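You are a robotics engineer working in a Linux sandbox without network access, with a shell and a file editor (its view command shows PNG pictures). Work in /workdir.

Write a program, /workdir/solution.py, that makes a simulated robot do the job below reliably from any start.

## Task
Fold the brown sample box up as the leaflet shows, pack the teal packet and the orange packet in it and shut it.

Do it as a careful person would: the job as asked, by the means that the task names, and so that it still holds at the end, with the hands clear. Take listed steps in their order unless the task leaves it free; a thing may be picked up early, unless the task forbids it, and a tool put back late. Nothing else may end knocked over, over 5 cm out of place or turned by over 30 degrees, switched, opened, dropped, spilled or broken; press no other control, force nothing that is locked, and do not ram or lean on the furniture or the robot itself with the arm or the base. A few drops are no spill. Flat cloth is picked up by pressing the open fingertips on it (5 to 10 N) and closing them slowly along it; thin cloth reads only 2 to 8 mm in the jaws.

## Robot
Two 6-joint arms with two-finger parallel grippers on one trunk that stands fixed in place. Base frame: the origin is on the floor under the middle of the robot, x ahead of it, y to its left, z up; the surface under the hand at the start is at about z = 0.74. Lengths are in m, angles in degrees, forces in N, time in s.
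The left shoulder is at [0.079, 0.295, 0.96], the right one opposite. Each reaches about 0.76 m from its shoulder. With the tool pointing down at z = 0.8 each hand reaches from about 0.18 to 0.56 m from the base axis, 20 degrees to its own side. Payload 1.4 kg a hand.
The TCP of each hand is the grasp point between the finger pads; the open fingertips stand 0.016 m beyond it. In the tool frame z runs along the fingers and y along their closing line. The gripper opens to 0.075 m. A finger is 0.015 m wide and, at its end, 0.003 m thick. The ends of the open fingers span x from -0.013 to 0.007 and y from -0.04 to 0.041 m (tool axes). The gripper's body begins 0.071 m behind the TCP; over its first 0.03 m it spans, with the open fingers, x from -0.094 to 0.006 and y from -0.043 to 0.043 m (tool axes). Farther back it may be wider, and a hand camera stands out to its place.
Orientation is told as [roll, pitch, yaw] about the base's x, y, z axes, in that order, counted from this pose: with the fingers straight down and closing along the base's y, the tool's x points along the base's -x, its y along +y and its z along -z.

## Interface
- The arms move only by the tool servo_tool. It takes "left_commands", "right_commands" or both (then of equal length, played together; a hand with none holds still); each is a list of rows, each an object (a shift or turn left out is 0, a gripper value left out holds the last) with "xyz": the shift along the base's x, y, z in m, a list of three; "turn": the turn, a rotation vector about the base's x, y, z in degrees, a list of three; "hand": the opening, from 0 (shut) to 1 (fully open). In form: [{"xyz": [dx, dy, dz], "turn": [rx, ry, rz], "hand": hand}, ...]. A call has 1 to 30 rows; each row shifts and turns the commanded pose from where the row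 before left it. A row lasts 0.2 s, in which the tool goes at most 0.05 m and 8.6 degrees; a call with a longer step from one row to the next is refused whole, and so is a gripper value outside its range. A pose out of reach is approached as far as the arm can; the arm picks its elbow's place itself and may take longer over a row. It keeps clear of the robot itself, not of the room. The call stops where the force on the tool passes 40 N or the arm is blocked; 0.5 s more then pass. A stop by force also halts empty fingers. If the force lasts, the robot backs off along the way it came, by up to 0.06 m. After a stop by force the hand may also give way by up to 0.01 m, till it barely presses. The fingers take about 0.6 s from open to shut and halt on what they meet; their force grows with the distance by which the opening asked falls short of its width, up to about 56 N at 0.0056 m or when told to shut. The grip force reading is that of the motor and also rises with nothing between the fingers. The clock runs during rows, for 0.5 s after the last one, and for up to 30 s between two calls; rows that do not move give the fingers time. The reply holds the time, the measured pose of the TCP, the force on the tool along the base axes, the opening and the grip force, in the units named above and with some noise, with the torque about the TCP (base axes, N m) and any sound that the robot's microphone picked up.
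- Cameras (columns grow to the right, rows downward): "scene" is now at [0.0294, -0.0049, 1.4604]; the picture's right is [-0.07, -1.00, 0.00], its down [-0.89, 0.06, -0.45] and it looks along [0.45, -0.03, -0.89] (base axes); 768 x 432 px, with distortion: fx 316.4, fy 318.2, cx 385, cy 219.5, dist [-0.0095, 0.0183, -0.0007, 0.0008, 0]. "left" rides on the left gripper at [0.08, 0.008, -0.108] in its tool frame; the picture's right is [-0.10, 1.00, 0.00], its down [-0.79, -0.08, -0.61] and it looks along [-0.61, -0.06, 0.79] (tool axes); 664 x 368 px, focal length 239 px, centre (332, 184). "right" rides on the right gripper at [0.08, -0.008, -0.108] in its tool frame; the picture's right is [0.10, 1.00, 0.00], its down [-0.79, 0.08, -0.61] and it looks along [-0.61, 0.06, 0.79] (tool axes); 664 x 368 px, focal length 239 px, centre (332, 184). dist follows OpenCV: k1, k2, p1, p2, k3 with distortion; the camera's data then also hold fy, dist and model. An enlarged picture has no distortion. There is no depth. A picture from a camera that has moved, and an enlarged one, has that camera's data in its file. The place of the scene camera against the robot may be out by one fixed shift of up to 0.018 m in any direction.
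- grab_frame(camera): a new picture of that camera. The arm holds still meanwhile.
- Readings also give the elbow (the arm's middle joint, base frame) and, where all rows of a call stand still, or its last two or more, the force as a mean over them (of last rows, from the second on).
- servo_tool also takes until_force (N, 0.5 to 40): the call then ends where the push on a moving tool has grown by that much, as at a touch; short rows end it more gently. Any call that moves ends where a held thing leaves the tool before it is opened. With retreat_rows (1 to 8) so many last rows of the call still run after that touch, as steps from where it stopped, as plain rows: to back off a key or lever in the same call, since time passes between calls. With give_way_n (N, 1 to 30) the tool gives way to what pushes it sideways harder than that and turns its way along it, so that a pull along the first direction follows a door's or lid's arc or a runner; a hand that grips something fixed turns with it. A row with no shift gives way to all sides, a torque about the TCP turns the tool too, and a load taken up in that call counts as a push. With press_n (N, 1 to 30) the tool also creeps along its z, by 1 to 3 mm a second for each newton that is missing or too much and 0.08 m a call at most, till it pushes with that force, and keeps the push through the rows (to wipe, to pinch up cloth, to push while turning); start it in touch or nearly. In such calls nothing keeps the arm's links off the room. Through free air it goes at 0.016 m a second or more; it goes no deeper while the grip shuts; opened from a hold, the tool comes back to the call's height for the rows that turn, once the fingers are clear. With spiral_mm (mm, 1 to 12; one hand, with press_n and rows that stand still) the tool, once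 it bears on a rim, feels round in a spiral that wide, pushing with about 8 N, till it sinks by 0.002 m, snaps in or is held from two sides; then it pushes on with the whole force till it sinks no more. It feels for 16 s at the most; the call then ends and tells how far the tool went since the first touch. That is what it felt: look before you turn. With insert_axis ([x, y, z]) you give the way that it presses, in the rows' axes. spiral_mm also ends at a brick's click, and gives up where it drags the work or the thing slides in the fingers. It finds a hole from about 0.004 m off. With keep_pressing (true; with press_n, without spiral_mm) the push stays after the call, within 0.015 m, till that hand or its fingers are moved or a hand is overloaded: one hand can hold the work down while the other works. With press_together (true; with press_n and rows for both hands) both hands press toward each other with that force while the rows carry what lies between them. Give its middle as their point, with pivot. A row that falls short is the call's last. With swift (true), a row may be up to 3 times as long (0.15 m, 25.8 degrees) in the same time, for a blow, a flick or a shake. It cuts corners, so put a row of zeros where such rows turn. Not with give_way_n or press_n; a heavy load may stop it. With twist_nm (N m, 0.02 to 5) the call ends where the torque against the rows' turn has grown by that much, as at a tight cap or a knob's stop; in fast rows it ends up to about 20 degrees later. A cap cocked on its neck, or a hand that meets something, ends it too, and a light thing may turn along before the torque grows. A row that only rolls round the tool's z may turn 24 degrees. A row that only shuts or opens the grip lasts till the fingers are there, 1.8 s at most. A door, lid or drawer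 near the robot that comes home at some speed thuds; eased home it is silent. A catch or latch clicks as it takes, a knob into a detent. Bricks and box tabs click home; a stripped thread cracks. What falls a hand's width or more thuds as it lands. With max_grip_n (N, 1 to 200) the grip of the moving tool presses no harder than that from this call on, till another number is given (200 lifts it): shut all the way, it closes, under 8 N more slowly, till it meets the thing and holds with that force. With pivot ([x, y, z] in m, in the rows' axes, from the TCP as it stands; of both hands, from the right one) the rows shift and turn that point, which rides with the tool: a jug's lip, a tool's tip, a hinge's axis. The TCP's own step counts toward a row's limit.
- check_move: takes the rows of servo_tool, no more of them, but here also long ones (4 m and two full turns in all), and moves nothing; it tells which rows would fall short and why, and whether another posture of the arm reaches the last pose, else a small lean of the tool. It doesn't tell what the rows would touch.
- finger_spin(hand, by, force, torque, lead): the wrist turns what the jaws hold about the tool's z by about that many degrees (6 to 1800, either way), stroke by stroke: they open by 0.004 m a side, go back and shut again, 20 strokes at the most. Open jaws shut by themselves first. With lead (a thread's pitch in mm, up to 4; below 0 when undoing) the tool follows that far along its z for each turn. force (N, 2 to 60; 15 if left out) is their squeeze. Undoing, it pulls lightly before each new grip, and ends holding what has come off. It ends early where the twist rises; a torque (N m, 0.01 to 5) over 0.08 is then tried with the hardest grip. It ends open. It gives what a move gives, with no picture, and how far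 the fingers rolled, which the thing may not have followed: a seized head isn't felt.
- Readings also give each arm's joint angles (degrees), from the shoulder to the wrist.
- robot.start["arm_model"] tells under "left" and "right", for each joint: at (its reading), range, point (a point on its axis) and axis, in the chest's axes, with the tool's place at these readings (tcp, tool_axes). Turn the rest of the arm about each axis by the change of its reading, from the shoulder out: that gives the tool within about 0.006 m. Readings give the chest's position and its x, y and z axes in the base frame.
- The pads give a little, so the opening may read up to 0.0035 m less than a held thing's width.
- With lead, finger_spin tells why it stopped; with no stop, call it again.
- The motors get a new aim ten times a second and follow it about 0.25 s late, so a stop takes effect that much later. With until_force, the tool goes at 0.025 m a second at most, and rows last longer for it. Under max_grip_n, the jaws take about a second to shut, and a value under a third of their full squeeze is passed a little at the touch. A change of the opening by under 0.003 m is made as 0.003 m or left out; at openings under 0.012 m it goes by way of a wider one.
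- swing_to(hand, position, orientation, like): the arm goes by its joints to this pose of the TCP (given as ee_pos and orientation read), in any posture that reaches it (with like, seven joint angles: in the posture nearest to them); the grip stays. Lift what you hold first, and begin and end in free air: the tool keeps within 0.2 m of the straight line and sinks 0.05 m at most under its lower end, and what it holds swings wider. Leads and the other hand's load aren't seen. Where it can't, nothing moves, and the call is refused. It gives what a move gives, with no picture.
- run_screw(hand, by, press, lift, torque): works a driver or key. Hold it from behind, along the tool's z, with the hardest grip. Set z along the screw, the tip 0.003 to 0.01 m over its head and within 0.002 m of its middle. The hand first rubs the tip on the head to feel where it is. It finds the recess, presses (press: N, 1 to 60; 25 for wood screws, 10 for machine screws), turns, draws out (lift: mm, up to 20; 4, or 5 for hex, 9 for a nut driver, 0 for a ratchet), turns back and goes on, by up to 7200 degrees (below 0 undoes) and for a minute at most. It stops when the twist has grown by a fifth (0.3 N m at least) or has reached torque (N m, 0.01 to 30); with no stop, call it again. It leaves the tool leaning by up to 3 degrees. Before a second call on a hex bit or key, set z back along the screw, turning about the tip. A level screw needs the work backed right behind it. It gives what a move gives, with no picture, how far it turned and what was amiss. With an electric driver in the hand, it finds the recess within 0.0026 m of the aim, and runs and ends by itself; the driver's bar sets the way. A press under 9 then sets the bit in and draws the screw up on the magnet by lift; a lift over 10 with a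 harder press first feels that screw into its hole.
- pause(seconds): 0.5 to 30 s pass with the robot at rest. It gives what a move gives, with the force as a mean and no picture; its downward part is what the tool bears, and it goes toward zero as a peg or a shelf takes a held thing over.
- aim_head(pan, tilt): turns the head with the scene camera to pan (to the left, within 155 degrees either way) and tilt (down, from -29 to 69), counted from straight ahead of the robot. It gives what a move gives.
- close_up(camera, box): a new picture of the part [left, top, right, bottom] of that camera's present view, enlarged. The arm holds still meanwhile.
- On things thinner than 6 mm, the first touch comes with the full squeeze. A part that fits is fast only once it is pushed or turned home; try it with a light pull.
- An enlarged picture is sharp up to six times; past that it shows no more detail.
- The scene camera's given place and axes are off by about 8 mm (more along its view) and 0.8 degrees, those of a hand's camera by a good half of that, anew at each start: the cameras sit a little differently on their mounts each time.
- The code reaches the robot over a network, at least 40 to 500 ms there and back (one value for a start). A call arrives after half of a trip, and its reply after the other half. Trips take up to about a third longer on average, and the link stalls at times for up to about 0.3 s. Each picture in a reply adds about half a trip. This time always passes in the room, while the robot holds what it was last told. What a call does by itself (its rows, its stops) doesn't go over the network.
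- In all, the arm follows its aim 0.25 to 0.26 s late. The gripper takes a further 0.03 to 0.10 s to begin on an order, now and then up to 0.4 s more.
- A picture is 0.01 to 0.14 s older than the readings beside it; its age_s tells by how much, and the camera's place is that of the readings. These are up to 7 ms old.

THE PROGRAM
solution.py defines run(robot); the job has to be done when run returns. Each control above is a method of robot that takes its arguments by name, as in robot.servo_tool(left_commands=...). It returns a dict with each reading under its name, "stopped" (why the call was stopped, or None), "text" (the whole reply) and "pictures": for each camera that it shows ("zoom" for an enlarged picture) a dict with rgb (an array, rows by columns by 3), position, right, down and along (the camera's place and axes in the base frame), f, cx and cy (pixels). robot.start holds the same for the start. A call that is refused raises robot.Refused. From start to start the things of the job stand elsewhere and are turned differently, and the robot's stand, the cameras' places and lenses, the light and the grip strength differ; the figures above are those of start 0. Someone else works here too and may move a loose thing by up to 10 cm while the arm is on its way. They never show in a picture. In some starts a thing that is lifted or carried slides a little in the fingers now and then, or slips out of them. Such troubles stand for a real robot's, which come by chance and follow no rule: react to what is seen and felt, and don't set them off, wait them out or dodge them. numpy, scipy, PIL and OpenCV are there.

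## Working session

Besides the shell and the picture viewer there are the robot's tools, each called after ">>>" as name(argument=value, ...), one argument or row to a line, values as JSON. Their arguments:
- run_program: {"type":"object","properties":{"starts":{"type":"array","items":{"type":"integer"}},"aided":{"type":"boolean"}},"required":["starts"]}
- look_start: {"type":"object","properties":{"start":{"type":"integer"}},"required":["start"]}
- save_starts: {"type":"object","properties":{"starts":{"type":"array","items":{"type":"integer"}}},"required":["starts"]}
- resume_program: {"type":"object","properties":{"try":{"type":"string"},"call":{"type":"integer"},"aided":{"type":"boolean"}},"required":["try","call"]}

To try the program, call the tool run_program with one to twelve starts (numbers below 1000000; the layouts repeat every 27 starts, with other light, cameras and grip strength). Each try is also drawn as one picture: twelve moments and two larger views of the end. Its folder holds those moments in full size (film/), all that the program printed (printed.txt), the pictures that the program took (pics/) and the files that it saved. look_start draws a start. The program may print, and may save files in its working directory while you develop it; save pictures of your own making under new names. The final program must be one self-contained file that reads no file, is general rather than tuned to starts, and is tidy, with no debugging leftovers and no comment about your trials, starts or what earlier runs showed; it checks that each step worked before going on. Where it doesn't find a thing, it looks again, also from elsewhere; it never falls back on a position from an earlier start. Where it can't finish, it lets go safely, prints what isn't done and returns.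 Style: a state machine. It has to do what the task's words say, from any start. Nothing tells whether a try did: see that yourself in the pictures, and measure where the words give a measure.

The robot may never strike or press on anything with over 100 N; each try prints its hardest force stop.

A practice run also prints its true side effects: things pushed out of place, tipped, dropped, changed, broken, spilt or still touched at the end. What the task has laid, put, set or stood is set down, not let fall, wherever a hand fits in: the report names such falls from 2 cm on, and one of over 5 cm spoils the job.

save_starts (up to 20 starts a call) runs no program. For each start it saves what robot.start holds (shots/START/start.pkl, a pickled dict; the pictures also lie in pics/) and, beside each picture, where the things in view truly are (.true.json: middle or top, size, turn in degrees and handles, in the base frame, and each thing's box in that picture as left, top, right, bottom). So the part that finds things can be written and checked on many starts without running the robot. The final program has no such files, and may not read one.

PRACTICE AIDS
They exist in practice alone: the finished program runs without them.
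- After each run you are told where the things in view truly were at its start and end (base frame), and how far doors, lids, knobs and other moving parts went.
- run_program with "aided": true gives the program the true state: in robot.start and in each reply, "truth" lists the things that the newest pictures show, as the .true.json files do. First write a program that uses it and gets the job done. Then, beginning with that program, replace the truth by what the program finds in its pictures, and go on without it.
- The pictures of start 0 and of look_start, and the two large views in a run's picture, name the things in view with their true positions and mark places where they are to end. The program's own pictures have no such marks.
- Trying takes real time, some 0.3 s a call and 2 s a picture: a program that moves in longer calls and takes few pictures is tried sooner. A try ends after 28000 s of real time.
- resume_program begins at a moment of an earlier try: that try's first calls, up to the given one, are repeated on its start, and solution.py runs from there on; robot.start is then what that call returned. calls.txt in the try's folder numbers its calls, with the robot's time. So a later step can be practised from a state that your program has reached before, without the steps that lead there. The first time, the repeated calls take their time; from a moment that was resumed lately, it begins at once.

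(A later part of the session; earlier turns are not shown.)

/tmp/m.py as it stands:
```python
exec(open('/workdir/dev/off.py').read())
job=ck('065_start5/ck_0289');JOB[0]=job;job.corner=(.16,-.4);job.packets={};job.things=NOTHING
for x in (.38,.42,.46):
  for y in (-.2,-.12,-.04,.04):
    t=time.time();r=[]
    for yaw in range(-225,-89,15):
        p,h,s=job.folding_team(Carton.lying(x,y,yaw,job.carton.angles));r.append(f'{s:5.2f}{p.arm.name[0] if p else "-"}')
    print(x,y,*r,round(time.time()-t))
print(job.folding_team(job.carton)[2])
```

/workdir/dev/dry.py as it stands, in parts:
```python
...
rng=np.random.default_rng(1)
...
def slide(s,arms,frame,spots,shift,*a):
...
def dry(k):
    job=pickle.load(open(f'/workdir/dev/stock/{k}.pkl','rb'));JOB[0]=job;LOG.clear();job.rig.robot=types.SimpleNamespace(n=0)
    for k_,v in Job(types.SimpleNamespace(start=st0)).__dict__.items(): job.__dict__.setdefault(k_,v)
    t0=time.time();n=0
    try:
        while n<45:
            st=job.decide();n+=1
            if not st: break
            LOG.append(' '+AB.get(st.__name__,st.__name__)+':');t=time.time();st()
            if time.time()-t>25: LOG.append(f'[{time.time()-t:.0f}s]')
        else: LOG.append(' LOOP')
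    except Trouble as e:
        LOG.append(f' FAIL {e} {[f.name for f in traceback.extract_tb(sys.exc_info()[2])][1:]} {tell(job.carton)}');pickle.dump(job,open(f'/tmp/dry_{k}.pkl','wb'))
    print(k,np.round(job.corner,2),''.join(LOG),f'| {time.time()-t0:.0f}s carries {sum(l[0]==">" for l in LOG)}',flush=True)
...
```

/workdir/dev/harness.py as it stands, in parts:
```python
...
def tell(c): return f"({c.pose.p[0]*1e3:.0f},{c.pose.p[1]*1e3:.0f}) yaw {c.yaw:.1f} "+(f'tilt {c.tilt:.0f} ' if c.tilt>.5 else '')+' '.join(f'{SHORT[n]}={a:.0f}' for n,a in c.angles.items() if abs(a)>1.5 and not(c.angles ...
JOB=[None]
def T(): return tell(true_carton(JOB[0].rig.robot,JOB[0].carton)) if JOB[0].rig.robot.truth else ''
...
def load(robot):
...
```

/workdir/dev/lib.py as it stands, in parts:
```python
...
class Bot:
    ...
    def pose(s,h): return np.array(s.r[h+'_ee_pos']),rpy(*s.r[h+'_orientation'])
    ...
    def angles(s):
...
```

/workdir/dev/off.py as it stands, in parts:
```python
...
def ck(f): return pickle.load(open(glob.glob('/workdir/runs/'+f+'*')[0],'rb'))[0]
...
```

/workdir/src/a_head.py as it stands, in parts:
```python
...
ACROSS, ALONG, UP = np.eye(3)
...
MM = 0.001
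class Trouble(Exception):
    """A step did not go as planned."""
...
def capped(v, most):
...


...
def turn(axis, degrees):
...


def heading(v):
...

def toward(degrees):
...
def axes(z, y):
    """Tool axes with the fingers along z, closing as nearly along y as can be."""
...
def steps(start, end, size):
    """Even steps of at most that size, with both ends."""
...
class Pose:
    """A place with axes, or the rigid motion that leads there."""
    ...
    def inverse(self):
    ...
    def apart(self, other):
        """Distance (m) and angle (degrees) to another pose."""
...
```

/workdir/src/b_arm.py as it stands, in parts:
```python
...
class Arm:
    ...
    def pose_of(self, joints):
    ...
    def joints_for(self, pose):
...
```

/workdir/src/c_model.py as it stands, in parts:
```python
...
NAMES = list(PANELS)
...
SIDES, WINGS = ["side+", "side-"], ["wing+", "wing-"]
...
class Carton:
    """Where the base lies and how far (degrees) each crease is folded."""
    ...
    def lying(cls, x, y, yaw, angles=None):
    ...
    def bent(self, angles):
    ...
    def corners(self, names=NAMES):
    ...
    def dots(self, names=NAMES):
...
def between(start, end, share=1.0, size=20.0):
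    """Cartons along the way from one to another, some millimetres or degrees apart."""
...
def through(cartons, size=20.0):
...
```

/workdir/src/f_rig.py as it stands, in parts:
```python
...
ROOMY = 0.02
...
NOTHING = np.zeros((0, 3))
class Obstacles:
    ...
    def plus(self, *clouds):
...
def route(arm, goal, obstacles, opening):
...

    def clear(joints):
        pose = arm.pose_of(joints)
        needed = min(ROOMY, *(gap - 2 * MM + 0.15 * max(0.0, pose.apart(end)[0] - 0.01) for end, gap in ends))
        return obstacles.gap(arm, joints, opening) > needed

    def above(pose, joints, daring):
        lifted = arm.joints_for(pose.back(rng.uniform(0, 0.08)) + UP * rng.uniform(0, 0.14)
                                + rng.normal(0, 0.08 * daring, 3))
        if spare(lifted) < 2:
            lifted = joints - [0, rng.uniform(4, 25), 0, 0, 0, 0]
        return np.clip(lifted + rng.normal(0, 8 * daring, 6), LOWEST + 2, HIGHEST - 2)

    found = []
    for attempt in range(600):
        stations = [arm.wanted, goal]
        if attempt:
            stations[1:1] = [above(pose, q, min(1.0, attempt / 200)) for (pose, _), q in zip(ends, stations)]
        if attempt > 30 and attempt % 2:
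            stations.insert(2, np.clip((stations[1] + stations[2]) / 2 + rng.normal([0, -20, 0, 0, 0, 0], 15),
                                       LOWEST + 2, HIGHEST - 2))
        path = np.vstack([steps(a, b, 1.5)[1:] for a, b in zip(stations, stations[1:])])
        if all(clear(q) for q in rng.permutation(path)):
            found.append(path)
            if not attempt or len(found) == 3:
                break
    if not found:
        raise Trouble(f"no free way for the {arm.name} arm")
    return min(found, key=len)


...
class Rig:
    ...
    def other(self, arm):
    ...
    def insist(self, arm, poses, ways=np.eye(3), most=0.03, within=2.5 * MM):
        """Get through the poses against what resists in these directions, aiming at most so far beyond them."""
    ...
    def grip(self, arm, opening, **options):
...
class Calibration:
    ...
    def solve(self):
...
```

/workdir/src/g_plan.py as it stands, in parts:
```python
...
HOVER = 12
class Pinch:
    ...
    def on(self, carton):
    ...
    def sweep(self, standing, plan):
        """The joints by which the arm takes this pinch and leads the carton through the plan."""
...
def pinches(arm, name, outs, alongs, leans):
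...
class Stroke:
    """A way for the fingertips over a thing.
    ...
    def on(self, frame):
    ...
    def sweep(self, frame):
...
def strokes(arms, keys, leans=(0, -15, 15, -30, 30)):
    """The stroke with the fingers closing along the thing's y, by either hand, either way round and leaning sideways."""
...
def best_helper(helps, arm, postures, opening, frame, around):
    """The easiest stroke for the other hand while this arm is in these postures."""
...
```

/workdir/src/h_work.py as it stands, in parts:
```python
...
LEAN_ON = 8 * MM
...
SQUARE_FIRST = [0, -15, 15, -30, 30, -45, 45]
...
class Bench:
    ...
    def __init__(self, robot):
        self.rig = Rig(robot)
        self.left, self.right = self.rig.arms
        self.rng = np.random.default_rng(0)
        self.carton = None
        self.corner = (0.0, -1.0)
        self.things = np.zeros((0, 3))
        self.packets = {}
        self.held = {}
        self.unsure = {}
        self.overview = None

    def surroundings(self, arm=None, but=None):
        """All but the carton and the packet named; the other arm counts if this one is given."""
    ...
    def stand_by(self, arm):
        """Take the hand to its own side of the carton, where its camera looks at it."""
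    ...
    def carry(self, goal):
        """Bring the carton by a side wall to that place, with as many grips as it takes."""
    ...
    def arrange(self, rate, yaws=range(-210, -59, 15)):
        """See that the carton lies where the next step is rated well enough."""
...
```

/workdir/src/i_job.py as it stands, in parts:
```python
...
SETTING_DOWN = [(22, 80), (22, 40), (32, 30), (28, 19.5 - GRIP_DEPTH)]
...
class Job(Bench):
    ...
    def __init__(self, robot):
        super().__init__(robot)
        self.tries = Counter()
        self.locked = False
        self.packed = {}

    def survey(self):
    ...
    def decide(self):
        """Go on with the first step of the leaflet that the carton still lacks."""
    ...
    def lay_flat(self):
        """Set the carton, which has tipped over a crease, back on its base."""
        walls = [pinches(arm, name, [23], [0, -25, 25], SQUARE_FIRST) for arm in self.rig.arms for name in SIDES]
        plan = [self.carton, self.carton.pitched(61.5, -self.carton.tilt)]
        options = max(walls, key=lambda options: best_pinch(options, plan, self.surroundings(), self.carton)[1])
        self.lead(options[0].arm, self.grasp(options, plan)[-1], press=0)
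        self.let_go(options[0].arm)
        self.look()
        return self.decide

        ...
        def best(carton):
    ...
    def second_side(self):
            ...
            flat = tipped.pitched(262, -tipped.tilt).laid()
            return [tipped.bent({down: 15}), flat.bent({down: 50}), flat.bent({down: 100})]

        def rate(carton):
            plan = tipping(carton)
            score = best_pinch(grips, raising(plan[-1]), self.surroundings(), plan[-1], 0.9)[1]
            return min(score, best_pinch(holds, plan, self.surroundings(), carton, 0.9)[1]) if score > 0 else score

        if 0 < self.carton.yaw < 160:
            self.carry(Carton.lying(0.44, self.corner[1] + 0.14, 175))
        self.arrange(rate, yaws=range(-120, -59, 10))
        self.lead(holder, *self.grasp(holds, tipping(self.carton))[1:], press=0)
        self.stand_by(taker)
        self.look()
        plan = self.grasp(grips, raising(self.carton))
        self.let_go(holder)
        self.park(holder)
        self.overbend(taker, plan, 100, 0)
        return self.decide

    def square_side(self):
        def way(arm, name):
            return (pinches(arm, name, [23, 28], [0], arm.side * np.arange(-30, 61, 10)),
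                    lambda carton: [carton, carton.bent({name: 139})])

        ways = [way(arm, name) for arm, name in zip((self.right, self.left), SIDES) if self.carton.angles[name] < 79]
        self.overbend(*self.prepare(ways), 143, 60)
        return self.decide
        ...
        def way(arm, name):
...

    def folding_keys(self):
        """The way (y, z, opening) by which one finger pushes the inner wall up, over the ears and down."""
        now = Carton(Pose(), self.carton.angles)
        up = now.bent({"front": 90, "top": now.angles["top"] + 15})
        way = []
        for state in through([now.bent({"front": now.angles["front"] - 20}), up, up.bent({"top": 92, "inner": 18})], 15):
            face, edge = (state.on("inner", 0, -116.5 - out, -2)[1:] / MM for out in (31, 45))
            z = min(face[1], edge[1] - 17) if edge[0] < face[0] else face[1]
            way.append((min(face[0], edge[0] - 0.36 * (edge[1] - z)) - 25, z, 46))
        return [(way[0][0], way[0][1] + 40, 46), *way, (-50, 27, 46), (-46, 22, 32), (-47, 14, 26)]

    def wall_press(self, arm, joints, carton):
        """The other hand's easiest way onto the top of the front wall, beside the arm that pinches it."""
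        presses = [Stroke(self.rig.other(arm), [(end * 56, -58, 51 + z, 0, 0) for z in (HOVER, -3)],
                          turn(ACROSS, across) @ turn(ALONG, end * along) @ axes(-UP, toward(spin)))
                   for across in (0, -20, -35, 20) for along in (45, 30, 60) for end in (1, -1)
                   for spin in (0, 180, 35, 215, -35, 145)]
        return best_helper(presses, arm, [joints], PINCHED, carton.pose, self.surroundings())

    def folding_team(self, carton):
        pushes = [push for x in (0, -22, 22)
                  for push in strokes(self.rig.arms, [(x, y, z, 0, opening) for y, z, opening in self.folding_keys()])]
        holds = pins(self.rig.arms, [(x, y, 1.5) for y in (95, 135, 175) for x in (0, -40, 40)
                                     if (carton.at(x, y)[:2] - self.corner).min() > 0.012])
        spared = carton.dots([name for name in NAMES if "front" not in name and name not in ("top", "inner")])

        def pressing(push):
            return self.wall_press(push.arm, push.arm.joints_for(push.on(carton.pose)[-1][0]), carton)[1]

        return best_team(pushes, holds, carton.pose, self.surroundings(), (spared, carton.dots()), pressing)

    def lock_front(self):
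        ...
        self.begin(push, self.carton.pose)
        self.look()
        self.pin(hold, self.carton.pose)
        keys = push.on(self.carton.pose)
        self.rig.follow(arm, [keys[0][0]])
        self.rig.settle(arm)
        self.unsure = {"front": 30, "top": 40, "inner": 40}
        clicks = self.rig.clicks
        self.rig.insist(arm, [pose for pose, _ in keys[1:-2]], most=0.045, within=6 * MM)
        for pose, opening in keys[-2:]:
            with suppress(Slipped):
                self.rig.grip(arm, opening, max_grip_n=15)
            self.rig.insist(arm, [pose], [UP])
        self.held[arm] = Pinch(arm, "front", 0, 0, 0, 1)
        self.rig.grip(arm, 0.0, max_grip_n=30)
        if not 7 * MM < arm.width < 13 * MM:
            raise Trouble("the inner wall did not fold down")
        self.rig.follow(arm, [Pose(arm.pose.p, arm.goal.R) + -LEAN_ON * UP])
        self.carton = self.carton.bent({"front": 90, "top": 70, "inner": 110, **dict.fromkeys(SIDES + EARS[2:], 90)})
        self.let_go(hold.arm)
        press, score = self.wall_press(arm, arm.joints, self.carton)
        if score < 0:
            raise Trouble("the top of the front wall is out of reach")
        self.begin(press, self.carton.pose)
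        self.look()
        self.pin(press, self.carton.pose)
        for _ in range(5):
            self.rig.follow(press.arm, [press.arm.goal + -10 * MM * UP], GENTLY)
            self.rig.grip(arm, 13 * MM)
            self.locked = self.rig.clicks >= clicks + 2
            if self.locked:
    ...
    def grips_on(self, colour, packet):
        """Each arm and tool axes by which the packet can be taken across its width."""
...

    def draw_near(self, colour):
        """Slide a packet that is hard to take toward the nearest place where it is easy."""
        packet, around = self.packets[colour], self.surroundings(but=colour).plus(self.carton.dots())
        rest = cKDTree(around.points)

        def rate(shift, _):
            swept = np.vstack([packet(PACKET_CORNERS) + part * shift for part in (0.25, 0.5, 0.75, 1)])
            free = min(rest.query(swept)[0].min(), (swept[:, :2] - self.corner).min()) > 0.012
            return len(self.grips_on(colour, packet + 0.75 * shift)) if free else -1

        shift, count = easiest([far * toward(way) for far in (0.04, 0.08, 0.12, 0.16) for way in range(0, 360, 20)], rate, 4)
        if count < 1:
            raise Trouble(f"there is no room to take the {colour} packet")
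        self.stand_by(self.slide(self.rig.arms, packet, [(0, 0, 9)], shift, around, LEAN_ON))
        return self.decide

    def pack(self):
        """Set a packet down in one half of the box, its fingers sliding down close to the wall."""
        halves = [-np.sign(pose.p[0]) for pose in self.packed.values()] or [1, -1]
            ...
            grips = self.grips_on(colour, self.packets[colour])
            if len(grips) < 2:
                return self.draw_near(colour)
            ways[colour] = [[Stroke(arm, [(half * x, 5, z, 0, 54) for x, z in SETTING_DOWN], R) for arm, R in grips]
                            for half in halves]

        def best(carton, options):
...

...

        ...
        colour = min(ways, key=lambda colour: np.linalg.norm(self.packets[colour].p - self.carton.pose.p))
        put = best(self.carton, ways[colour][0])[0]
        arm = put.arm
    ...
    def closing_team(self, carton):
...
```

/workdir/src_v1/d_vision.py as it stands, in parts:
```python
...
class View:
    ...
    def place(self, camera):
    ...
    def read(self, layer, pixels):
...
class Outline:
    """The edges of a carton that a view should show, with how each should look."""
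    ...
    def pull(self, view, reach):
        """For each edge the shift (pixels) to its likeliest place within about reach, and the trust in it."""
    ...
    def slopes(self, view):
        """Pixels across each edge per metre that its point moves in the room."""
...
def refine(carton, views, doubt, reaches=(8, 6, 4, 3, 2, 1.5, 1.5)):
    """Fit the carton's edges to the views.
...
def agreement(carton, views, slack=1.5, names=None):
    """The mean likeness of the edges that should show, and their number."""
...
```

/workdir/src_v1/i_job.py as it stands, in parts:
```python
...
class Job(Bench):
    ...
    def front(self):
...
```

```bash
cd /workdir; python3 - <<'E'
s=open('src/i_job.py').read()
s=s.replace('''        if 0 < self.carton.yaw < 160:
            self.carry(''','''        if 0 < self.carton.yaw < 160:
            if self.carton.angles[up] < 70:
                return self.square_side
            self.carry(''')
s=s.replace('''            return (pinches(arm, name, [23, 28], [0], arm.side * np.arange(-30, 61, 10)),
                    lambda carton: [carton, carton.bent({name: 139})])

        ways = [way(arm, name) for arm, name in zip((self.right, self.left), SIDES) if self.carton.angles[name] < 79]
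''','''            return (pinches(arm, name, [23, 28], [0], sorted(range(-60, 61, 10), key=abs)),
                    lambda carton: [carton, carton.bent({name: 139})])

        ways = [way(arm, name) for arm in (self.right, self.left) for name in SIDES if 30 <= self.carton.angles[name] < 79]
''')
a=s.index("        def rate(carton):\n            score = min(best(carton, options)");b=s.index("        put = best(self.carton")
s=s[:a]+'''        def rate(carton):
            score = best(carton, ways[colour][0])[1]
            for later in [options for other in ways if other != colour for options in ways[other][1:]]:
                score = min(score, max(0.5, best(carton, later)[1])) if score > 0.5 else score
            return min(score, max(0.5, self.closing_team(carton)[2])) if score > 0.5 else score

        colour = min(ways, key=lambda colour: np.linalg.norm(self.packets[colour].p - self.carton.pose.p))
        self.arrange(rate, yaws=range(-210, 31, 15))
'''+s[b:]
open('src/i_job.py','w').write(s)
s=open('src/h_work.py').read()
s=s.replace("walls = [pinches(arm, name, [23], [0, -25, 25], SQUARE_FIRST)\n                 for arm in (self.right","walls = [pinches(arm, name, [29 if self.packed else 23], [0, -25, 25], SQUARE_FIRST)\n                 for arm in (self.right")
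s=s.replace("        self.packets = {}\n        self.held","        self.packets = {}\n        self.packed = {}\n        self.held")
open('src/h_work.py','w').write(s)
s=open('src/i_job.py').read()
s=s.replace("        self.locked = False\n        self.packed = {}\n","        self.locked = False\n")
open('src/i_job.py','w').write(s)
E
cat > /tmp/d.py <<'E'
exec(open('/workdir/dev/off.py').read())
job=pickle.load(open('/tmp/dry_11.pkl','rb'));JOB[0]=job
print(job.corner,{c:(p.p.round(3),round(heading(p.R[:,0]))) for c,p in job.packets.items()},tell(job.carton))
p=job.packets['orange'];t=job.things;d=np.linalg.norm((t-p.p)[:,:2],axis=1);print(t[d.argsort()[:200:25]].round(3))
for far in (.04,.08,.12,.16,.2): print(far,[len(job.grips_on('orange',p+.75*far*toward(w))) for w in range(120,260,20)])
job=pickle.load(open('/tmp/dry_15.pkl','rb'));JOB[0]=job
print(job.corner,{c:(p.p.round(3),round(heading(p.R[:,0]))) for c,p in job.packets.items()},tell(job.carton),job.left.joints,job.left.pose.p,job.right.pose.p)
E
python3 /tmp/d.py; python3 dev/dry.py 4 23 9 > /tmp/a.txt & python3 dev/dry.py 26 3 0; wait; cat /tmp/a.txt
```

```text
[ 0.307 -0.278] {'teal': (array([0.525, 0.123, 0.749]), 29), 'orange': (array([0.68 , 0.1  , 0.749]), -12)} (379,-77) yaw -31.8 b=38 l=38 fl=52 w+=93 w-=93
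[[0.811 0.075 0.75 ]
 [0.819 0.099 0.795]
 [0.811 0.051 0.907]
 [0.811 0.159 0.862]
 [0.803 0.183 0.772]
 [0.555 0.187 0.796]
 [0.815 0.015 0.907]
 [0.823 0.195 0.907]]
0.04 [0, 0, 0, 0, 0, 0, 0]
0.08 [0, 0, 0, 0, 0, 0, 0]
0.12 [0, 0, 0, 0, 0, 0, 0]
0.16 [0, 0, 0, 0, 0, 0, 0]
0.2 [0, 0, 0, 0, 0, 0, 0]
[ 0.207 -0.278] {'teal': (array([0.402, 0.049, 0.749]), 95), 'orange': (array([0.305, 0.154, 0.749]), -67)} (438,-117) yaw -79.9 tilt 18 s+=50 [-11.821  50.614  60.428  70.467 -57.996 -78.903] [0.479 0.045 0.97 ] [ 0.46  -0.211  0.852]
26 [ 0.21 -0.18]  s1:R s2: s2: s2: s2: s2: s2: s2: s2: s2: s2: s2: s2: s2: s2: s2: s2: s2: s2: s2: s2: s2: s2: s2: s2: s2: s2: s2: s2: s2: s2: s2: s2: s2: s2: s2: s2: s2: s2: s2: s2: s2: s2: s2: s2: LOOP | 0s carries 0
3 [ 0.26 -0.28]  s1: s1:R s2:RL sq:R sq:>(42,-16,-90)RR ear:>(42,-16,-120)RR ear:R ear:>(42,-16,-135)RR ear:>(42,-16,-165)RR fr:R lock:>(42,-16,150)R[37s] bk:>(42,-16,-150)RR w:R w:>(46,-16,-30)RR W:>(42,-16,-75)R[32s] lay_flat:R fl:>(42,-16,-45)RL lid:>(38,-8,-30)RL pack:DRAG pack: pack: shut: press_home: | 116s carries 10
0 [ 0.21 -0.18]  s1: s1:R s2:RL sq:L sq:>(38,-6,-90)RR ear:>(38,-6,-105)RR ear:>(38,-6,-120)RR ear:>(42,-6,-120)RR ear:>(42,-6,-165)RR fr:>(42,-6,-150)RR lock:>(46,-6,-150)R>(46,-6,-150)R FAIL the top of the front wall is out of reach ['lock_front'] (465,-55) yaw -152.7 be+=86 be-=86 | 57s carries 8
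4 [ 0.21 -0.28]  s1: s1: s1:R s2: s2: s2: s2: s2: s2: s2: s2: s2: s2: s2: s2: s2: s2: s2: s2: s2: s2: s2: s2: s2: s2: s2: s2: s2: s2: s2: s2: s2: s2: s2: s2: s2: s2: s2: s2: s2: s2: s2: s2: s2: s2: LOOP | 1s carries 0
23 [ 0.16 -0.23]  s1: s1:R s2: s2: s2: s2: s2: s2: s2: s2: s2: s2: s2: s2: s2: s2: s2: s2: s2: s2: s2: s2: s2: s2: s2: s2: s2: s2: s2: s2: s2: s2: s2: s2: s2: s2: s2: s2: s2: s2: s2: s2: s2: s2: s2: LOOP | 1s carries 0
9 [ 0.21 -0.23]  s1: s1: s1:R s2:>(38,-11,-80)RRL sq:R sq:R ear:>(38,-11,-105)RR ear:>(38,-11,-120)RR ear:>(42,-11,-120)RR ear:>(42,-11,-165)RR fr:>(42,-15,-165)RR lock:>(42,-15,150)R[33s] bk:>(38,-3,-135)RR w:R w:>(38,-7,-90)RL W: lay_flat:L fl:>(38,-7,-45)RL lid:L pack: pack: shut:>(38,-7,-30)R press_home: | 81s carries 11
```

```bash
cd /workdir; python3 - <<'E'
s=open('dev/dry.py').read()
s=s.replace("t0=time.time();n=0","t0=time.time();n=0;st=job.decide")
s=s.replace("st=job.decide();n+=1","st=job.decide() if st==job.decide else st;n+=1;job.tries[st and st.__name__]+=1")
s=s.replace("t=time.time();st()","t=time.time();st=st()")
open('dev/dry.py','w').write(s)
s=open('src/f_rig.py').read()
s=s.replace('''    def clear(joints):
        pose = arm.pose_of(joints)
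        needed = min(ROOMY, *(gap - 2 * MM + 0.15 * max(0.0, pose.apart(end)[0] - 0.01) for end, gap in ends))
''','''    def clear(joints, care):
        pose = arm.pose_of(joints)
        needed = min(care * ROOMY, *(gap - 2 * MM + care * 0.15 * max(0.0, pose.apart(end)[0] - 0.01) for end, gap in ends))
''')
s=s.replace("for attempt in range(600):","for attempt in range(1500):").replace("if all(clear(q) for q in rng.permutation(path)):\n            found.append(path)\n            if not attempt or len(found) == 3:\n                break","if all(clear(q, np.interp(attempt, [400, 1200], [1.0, 0.4])) for q in rng.permutation(path)):\n            found.append(path)\n        if found and (not attempt or attempt > 400 or len(found) == 3):\n            break")
open('src/f_rig.py','w').write(s)
s=open('src/i_job.py').read()
a=s.index("        presses = [Stroke(self.rig.other(arm)");b=s.index("        return best_helper(presses")
s=s[:a]+'''        edgewise = itertools.product([-58], (0, -20, -35, 20), (45, 30, 60), (0, 180, 35, 215, -35, 145))
        flatwise = [(-58 + 8 * np.sign(across), across, along, spin)
                    for across in (-50, -60, 50, 60) for along in (0, 20, 35) for spin in (90, 270)]
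        presses = [Stroke(self.rig.other(arm), [(end * 55, y, 51 + z, 0, 0) for z in (HOVER, -3)],
                          turn(ACROSS, across) @ turn(ALONG, end * along) @ axes(-UP, toward(spin)))
                   for y, across, along, spin in [*edgewise, *flatwise] for end in (1, -1)]
'''+s[b:]
s=s.replace('''        if count < 1:
            raise Trouble(f"there is no room to take the {colour} packet")
        self.stand_by(self.slide(self.rig.arms, packet, [(0, 0, 9)], shift, around, LEAN_ON))
''','''        if count < 1:
            self.arrange(lambda carton: cdist(carton.corners(), [packet.p - 0.1 * ACROSS]).min() / 0.1 - 0.8)
        else:
            self.slide(self.rig.arms, packet, [(0, 0, 9)], shift, around, LEAN_ON)
''')
s=s.replace('''            if len(grips) < 2:
                return self.draw_near(colour)
            ways[colour] = [[Stroke(arm, [(half * x, 5, z, 0, 54) for x, z in SETTING_DOWN], R) for arm, R in grips]
                            for half in halves]
''','''            if len(grips) > 1:
                ways[colour] = [[Stroke(arm, [(half * x, 5, z, 0, 54) for x, z in SETTING_DOWN], R) for arm, R in grips]
                                for half in halves]
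        if not ways:
            return self.draw_near
''')
s=s.replace('''    def draw_near(self, colour):
        """Slide a packet that is hard to take toward the nearest place where it is easy."""
''','''    def draw_near(self):
        """Slide a packet that is hard to take toward the nearest place where it is easy, or make room for that."""
        colour = min(self.packets, key=lambda colour: self.packets[colour].p[0])
''')
open('src/i_job.py','w').write(s)
E
python3 /tmp/m.py > /tmp/m.txt & python3 dev/dry.py 4 11 15; wait; cat /tmp/m.txt
```

```text
4 [ 0.21 -0.28]  s1: s1: s1:R s2: sq:>(38,-8,150)RRR s2:>(44,-14,175)R>(46,-12,-120)RRLR sq:>(46,-8,-135)RL ear:R ear:R ear:>(42,-8,-135)RR ear:>(38,-8,-150)RR fr:>(38,-16,-165)RR lock:>(38,-16,165)R[29s] bk:>(38,-16,-165)RR w:>(38,-16,-150)RR w:>(38,-16,-30)RL W:>(38,-16,-60)R lay_flat:L fl:>(38,-16,-45)RL lid:>(38,-8,-30)RL pack:>(38,0,-165)L pack: shut: press_home: | 87s carries 15
11 [ 0.31 -0.28]  s1: s1:R s2:>(42,-12,-80)RRL sq:R sq:R ear:>(42,-12,-105)RR ear:>(42,-12,-120)RR ear:R ear:>(42,-12,-165)RR fr:>(42,-16,-165)RR lock:>(42,-16,165)R[25s] bk:>(42,-16,-150)RR w:R w:>(38,-8,-75)RL W: lay_flat:R fl:>(38,-8,-45)RL lid:L pack:>(38,-8,-150)R pack: draw_near: pack: draw_near: pack: draw_near: pack: draw_near: pack: draw_near: pack: draw_near: pack: draw_near: pack: draw_near: pack: draw_near: pack: draw_near: pack: draw_near: pack: draw_near: pack: draw_near: LOOP | 67s carries 10
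15 [ 0.21 -0.28]  s1: s1: s1:R s2:>(42,-16,-90)RRL sq:R sq:>(42,-16,-90)RR ear:>(42,-16,-120)RR ear:R ear:>(42,-16,-135)RR ear:>(42,-20,-165)RR fr:R lock:>(42,-16,165)R[32s] bk:>(42,-16,-150)RR w:R w:>(46,-16,-30)RR W:>(42,-16,-75)R[31s] lay_flat:R fl:>(42,-16,-45)RL lid:>(42,-12,-165)RR pack:>(38,-8,150)R pack: shut: press_home: | 108s carries 12
0.38 -0.2  1.59l  1.43l  1.16l  0.02l -0.82l -0.43r  0.07l -0.05l -1.00- -1.00- 7
0.38 -0.12  1.38l  1.62l  1.58l  1.07l -0.30l  0.46l  1.28l  0.15l -1.00- -1.00- 10
0.38 -0.04  1.49l  1.62l  1.16l  1.16l -0.30l  0.10l  1.45l  0.15l -1.00- -1.00- 9
0.38 0.04  1.77l  1.25l  1.16l  0.13l -0.30l -0.01l  1.17l  0.15l -1.00- -1.00- 6
0.42 -0.2  1.58l  1.58l  1.16l  0.02l -0.41r -0.50r -0.14r -0.15r  1.22l  1.75l 7
0.42 -0.12  1.62l  1.44l  1.16l  0.02l  0.02l  0.94l  1.16l  1.16l  1.77l  1.71l 8
0.42 -0.04  1.35l  1.62l  1.16l  0.15l  0.28l  0.59l  1.16l  1.16l  1.36l  1.29l 12
0.42 0.04  1.62l  1.55l  1.16l  0.15l  0.47l  0.66l  1.16l  1.16l  1.16l  1.57l 10
0.46 -0.2 -1.00-  1.16l  0.02l -1.00- -1.00- -0.34r -1.00- -1.00- -0.86r  1.09l 6
0.46 -0.12  1.32l  1.16l  0.02l  0.02l -0.37l -1.00- -0.16r  1.16l  1.84l  1.41l 7
0.46 -0.04  1.62l  1.16l  0.02l  0.02l -0.52l  0.79l  1.16l  1.16l  1.57l  1.20l 9
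0.46 0.04  1.62l  1.16l  0.02l  0.79l  0.79l  1.16l  1.16l  1.16l  1.16l  1.45r 7
0.0153599917284857
```

```bash
cd /workdir; cat > /tmp/d.py <<'E'
exec(open('/workdir/dev/off.py').read())
job=ck('065_start5/ck_0289');JOB[0]=job;job.corner=(.16,-.4);job.packets={};job.things=NOTHING
c=Carton.lying(.42,-.14,-165,job.carton.angles)
pushes = [push for x in (0, -22, 22) for push in strokes(job.rig.arms, [(x, y, z, 0, opening) for y, z, opening in job.folding_keys()])]
spared = c.dots([name for name in NAMES if "front" not in name and name not in ("top", "inner")])
for p in pushes:
    s=p.rate(c.pose,job.surroundings().plus(spared))
    if s>.3:
        q=p.arm.joints_for(p.on(c.pose)[-1][0]);pr,sc=job.wall_press(p.arm,q,c)
        print(p.arm.name,p.keys[0][0],p.R[:,2].round(2),p.R[:,0].round(1),round(s,2),'|',round(sc,2),pr and (pr.keys[0][:2],pr.R[:,2].round(2),pr.R[:,0].round(1),np.round(pr.sweep(c.pose)[1])))
job=pickle.load(open('/workdir/dev/stock/11.pkl','rb'));JOB[0]=job;job.packed={}
del job.packets['teal'];job.carton=Carton.lying(.38,-.08,-150,dict.fromkeys(SIDES,90))
p=job.packets['orange']
for far in (.08,.12,.16,.2,.24,.28): print(far,[len(job.grips_on('orange',p+.75*far*toward(w))) for w in range(120,260,20)])
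E
python3 /tmp/d.py
```

```text
right 0 [ 0.  0. -1.] [1. 0. 0.] 1.83 | 0.98 ((55, np.int64(-50)), array([ 0.  ,  0.87, -0.5 ]), array([-1.,  0.,  0.]), array([-52.,  40., 134., -54., -22., 103.]))
left 0 [-0.26  0.   -0.97] [-1.   0.   0.3] 0.48 | -0.82 ((-55, np.int64(-66)), array([ 0.  , -0.87, -0.5 ]), array([ 1., -0.,  0.]), array([11., 70., 57., 62., 59., -5.]))
left 0 [-0.26  0.   -0.97] [ 1.   0.  -0.3] 1.75 | -1.0 None
right 0 [-0.26  0.   -0.97] [ 1.   0.  -0.3] 2.0 | -1.0 None
left 0 [-0.5   0.   -0.87] [ 0.9  0.  -0.5] 1.84 | -0.85 ((-55, np.int64(-66)), array([ 0.  , -0.87, -0.5 ]), array([ 1., -0.,  0.]), array([11., 70., 57., 62., 59., -5.]))
right 0 [-0.5   0.   -0.87] [ 0.9  0.  -0.5] 1.84 | 1.59 ((-55, np.int64(-50)), array([ 0.34,  0.81, -0.47]), array([ 0.9, -0.3,  0.2]), array([-25.,  66.,  69.,  14., -59., -45.]))
right -22 [ 0.  0. -1.] [1. 0. 0.] 0.85 | 0.98 ((55, np.int64(-50)), array([ 0.  ,  0.87, -0.5 ]), array([-1.,  0.,  0.]), array([-52.,  40., 134., -54., -22., 103.]))
left -22 [-0.26  0.   -0.97] [ 1.   0.  -0.3] 0.57 | -1.0 None
right -22 [-0.26  0.   -0.97] [ 1.   0.  -0.3] 2.0 | -1.0 None
left -22 [-0.5   0.   -0.87] [ 0.9  0.  -0.5] 2.0 | -1.0 None
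right -22 [-0.5   0.   -0.87] [ 0.9  0.  -0.5] 2.0 | -1.0 None
right 22 [ 0.  0. -1.] [1. 0. 0.] 2.0 | 0.62 ((55, np.int64(-50)), array([ 0.  ,  0.87, -0.5 ]), array([-1.,  0.,  0.]), array([-52.,  40., 134., -54., -22., 103.]))
left 22 [-0.26  0.   -0.97] [ 1.   0.  -0.3] 2.0 | -1.0 None
right 22 [-0.26  0.   -0.97] [ 1.   0.  -0.3] 2.0 | 1.1 ((-55, np.int64(-50)), array([ 0.34,  0.81, -0.47]), array([ 0.9, -0.3,  0.2]), array([-25.,  66.,  69.,  14., -59., -45.]))
left 22 [-0.5   0.   -0.87] [ 0.9  0.  -0.5] 1.58 | 0.02 ((-55, np.int64(-66)), array([ 0.  , -0.87, -0.5 ]), array([ 1., -0.,  0.]), array([11., 70., 57., 62., 59., -5.]))
right 22 [-0.5   0.   -0.87] [ 0.9  0.  -0.5] 1.58 | 1.48 ((-55, np.int64(-50)), array([ 0.34,  0.72, -0.6 ]), array([ 0.9, -0.3,  0.2]), array([-27.,  68.,  58.,  33., -52., -41.]))
0.08 [0, 0, 0, 0, 0, 0, 0]
0.12 [0, 0, 0, 0, 0, 0, 0]
0.16 [0, 0, 0, 0, 0, 0, 0]
0.2 [0, 0, 7, 6, 2, 0, 0]
0.24 [0, 0, 8, 8, 8, 1, 0]
0.28 [1, 0, 8, 6, 10, 4, 1]
```

```bash
cd /workdir; python3 - <<'E'
s=open('src/i_job.py').read()
a=s.index("    def folding_keys");b=s.index("    def wall_press")
s=s[:a]+'''    def folding_keys(self):
        """The way (y, z, tilt, opening) by which the inner wall is brought up, over the ears and down.

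        While it is straight, the back of the inner finger pushes it. Once it is bent, the outer finger raises the front.
        """
        now = Carton(Pose(), self.carton.angles)
        up = now.bent({"front": 90, "top": now.angles["top"] + 15})
        start, way = now.bent({"front": now.angles["front"] - 20}), []
        if now.angles["top"] + now.angles["inner"] < 60:
            for state in through([start, up, up.bent({"top": 92, "inner": 18})], 15):
                face, edge = (state.on("inner", 0, -116.5 - out, -2)[1:] / MM for out in (31, 45))
                z = min(face[1], edge[1] - 17) if edge[0] < face[0] else face[1]
                way.append((min(face[0], edge[0] - 0.36 * (edge[1] - z)) - 25, z, 0, 46))
        else:
            for state, tilt in [(state, 35) for state in between(start, up)] + [(up, 22), (up, 10)]:
                way.append((*state.on("front", 0, -100, -2)[1:] / MM + 33 * toward(tilt)[:2], tilt, 66))
        y, z, tilt, opening = way[0]
        return [(y, z + 40, tilt, opening), *way, (-50, 27, 0, 46), (-47, 22, 0, 32), (-49, 14, 0, 26)]

'''+s[b:]
s=s.replace("strokes(self.rig.arms, [(x, y, z, 0, opening) for y, z, opening in self.folding_keys()])]","strokes(self.rig.arms, [(x, *key) for key in self.folding_keys()])]")
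s=s.replace('''        self.rig.insist(arm, [pose for pose, _ in keys[1:-2]], most=0.045, within=6 * MM)
        for pose, opening in keys[-2:]:
            with suppress(Slipped):
                self.rig.grip(arm, opening, max_grip_n=15)
            self.rig.insist(arm, [pose], [UP])
''','''        for opening, stage in itertools.groupby(keys, key=lambda key: key[1]):
            with suppress(Slipped):
                self.rig.grip(arm, opening, max_grip_n=15)
            self.rig.insist(arm, [pose for pose, _ in stage], np.eye(3) if opening > 0.04 else [UP], 0.045, 5 * MM)
''')
s=s.replace("        if score < 0:\n            raise Trouble(\"the top of","        if score < -0.7:\n            raise Trouble(\"the top of")
s=s.replace("for far in (0.04, 0.08, 0.12, 0.16) for way in range(0, 360, 20)], rate, 4)","for far in steps(0.04, 0.24, 0.041) for way in range(0, 360, 20)], rate, 4)")
s=s.replace("[(0, 0, 9)], shift, around, LEAN_ON)","[(0, 0, 9)], capped(shift, 0.1), around, LEAN_ON)")
open('src/i_job.py','w').write(s)
E
cat > /tmp/d.py <<'E'
exec(open('/workdir/dev/off.py').read())
def fitq(t,v,sig):
    arm=v.arm;d=np.zeros(6)
    for reach in (12,8,5,3,2,1.5,1.5):
        v.place(arm.pose_of(v.joints+d)@v.given@arm.mount);o=Outline(t,v)
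        if len(o.ids)<30: return None
        sh,tr=o.pull(v,reach);sl=o.slopes(v);base=arm.pose_of(v.joints+d).inverse()
        J=np.column_stack([-(((arm.pose_of(v.joints+d+e*.1)@base)(o.place)-o.place)*sl).sum(1)*10 for e in np.eye(6)])
        w=tr/(2+.3*reach**2);H=J.T@(J*w[:,None])+np.diag(sig**-2.)
        d=d+np.linalg.solve(H,J.T@(sh*w)-d/sig**2)
    return d,np.sqrt(np.diag(np.linalg.inv(H)))
rows=[]
for f in sorted(glob.glob('/workdir/runs/065_start5/obs_*'))[:-1]+sorted(glob.glob('/workdir/runs/064_start0/obs_*'))[::2]:
    views,exp,a,k,t,fresh=pickle.load(open(f,'rb'));out=f[-20:-13]+f[-8:-4]
    c=refine(t,views[:1],{'shift':(.02,.02,0),'turn':(0,0,5)},(16,10,6,4,3,2,1.5))[0]
    out+=f' S {((c.pose.p-t.pose.p)*1e3)[:2].round(1)} {c.yaw-t.yaw:.1f} {agreement(c,views[:1])[0]:.2f}/{agreement(c,views[:1])[1]:.0f}'
    for v in views[1:]:
        if np.linalg.norm(v.position-t.pose.p)>.45: continue
        a0=agreement(t,[v])[0];r=fitq(t,v,np.ones(6)*1.0)
        if r: out+=f' | {v.arm.name[0]} {((v.arm.pose_of(v.joints+r[0]).p-v.arm.pose_of(v.joints).p)*1e3).round().astype(int)} {a0:.2f}>{agreement(t,[v])[0]:.2f}';rows.append(r[0])
    print(out)
print(np.mean(rows,0),np.std(rows,0))
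E
python3 /tmp/d.py
```

```text
_start50059 S [1.8 1.2] 0.3 0.47/280 | r [-2 -1  0] 0.33>0.34
_start50064 S [1.8 1.3] 0.3 0.47/280 | r [-1  0 -1] 0.26>0.27
_start50076 S [1.4 1.3] 0.4 0.50/281 | r [-3  0  2] 0.29>0.31
_start50081 S [1.4 1.4] 0.4 0.49/286 | r [-2 -3 -1] 0.35>0.38
_start50091 S [0.6 1. ] 0.4 0.48/264 | l [-1 -3  0] 0.39>0.41 | r [-2 -2  1] 0.28>0.38
_start50095 S [0.8 1.1] 0.5 0.47/264 | l [ 0 -4  4] 0.28>0.29 | r [-2 -2  0] 0.28>0.39
_start50112 S [1.9 1.1] 0.3 0.45/269 | l [-1 -2 -1] 0.38>0.37
_start50118 S [1.9 1.2] 0.3 0.46/287 | r [ 0 -4 -1] 0.30>0.44
_start50131 S [1.7 1.3] 0.4 0.46/192 | r [-2 -1  0] 0.27>0.31
_start50136 S [1.6 1.3] 0.4 0.43/249 | r [-4 -2  0] 0.33>0.40
_start50148 S [2.1 1.8] 0.5 0.44/205 | r [-3 -1  1] 0.31>0.37
_start50153 S [1.9 1.9] 0.4 0.44/293 | l [ 1 -2  2] 0.49>0.52
_start50171 S [1.9 2. ] 0.3 0.44/197 | l [ 1 -1 -2] 0.44>0.44
_start50177 S [1.9 1.6] 0.3 0.44/262 | r [-3 -6 -2] 0.12>0.37
_start50195 S [1.9 1.4] 0.6 0.45/204 | r [-4 -2 -2] 0.20>0.39
_start50200 S [2.1 1.6] 0.9 0.47/103 | r [-2 -2 -3] 0.26>0.36
_start50218 S [1.9 0.9] 0.3 0.46/152 | r [-3  1  1] 0.40>0.45
_start50223 S [1.6 1.5] 0.4 0.51/85 | r [-2  1  1] 0.41>0.46
_start50237 S [2.2 0.6] 0.4 0.53/143 | r [-5  1  0] 0.23>0.36
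_start50242 S [2.1 0.5] 0.5 0.51/186 | r [-4  0  2] 0.34>0.41
_start50251 S [2.1 1.2] 0.3 0.53/202 | r [-3  0  2] 0.34>0.39
_start50257 S [2.2 1.4] 0.3 0.50/283 | r [-4 -3 -4] 0.31>0.47
_start50273 S [2.2 0.9] 0.3 0.52/260 | r [-4 -2  0] 0.33>0.44
_start50278 S [2.3 0.6] 0.4 0.53/217 | r [-2 -2  0] 0.54>0.61
_start50289 S [2.2 0.9] 0.3 0.57/211 | r [-2 -1  0] 0.53>0.59
_start50295 S [2.2 1.1] 0.2 0.52/221 | l [ 0 -1 -1] 0.56>0.58 | r [-2 -4 -1] 0.27>0.46
_start00518 S [-2.2 -0. ] -0.4 0.50/183 | l [ 0 -1  2] 0.33>0.44 | r [ 2 -3  3] 0.46>0.64
_start00541 S [-2.  -0.2] -0.7 0.50/208 | l [2 0 3] 0.29>0.49 | r [3 0 2] 0.54>0.65
_start00562 S [-1.4  0.6] -0.5 0.52/99 | r [ 5 -1  2] 0.24>0.51
_start00579 S [-1.6 -0.6] -0.1 0.50/224 | r [5 3 3] 0.29>0.48
_start00598 S [-1.8 -0.7] 0.1 0.50/257 | l [ 3 -1  1] 0.37>0.48
_start00615 S [-1.5 -0.7] 0.0 0.50/249 | r [6 2 3] 0.29>0.51
_start00634 S [-1.4 -0.1] -0.0 0.51/224 | l [6 1 3] 0.42>0.60
_start00661 S [-2.2 -0.7] -0.2 0.50/271 | r [5 0 2] 0.24>0.57
_start00681 S [ 0.5 -3.1] -0.9 0.36/20 | r [6 1 0] 0.38>0.67
_start00708 S [-1.6  0.1] -0.4 0.62/223 | l [2 0 1] 0.32>0.52
_start00748 S [-1.5  0.2] -0.4 0.59/257 | l [1 1 1] 0.42>0.51
_start00766 S [-1.5  0. ] -0.5 0.57/291 | l [ 2  2 -1] 0.35>0.50 | r [6 1 3] 0.18>0.79
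_start00809 S [-1.7 -0.4] -0.4 0.68/147 | l [ 1  2 -1] 0.60>0.62 | r [6 1 1] 0.30>0.67
[-0.122 -0.103 -0.041  0.108  0.005 -0.089] [0.362 0.453 0.841 0.51  0.416 0.546]
```

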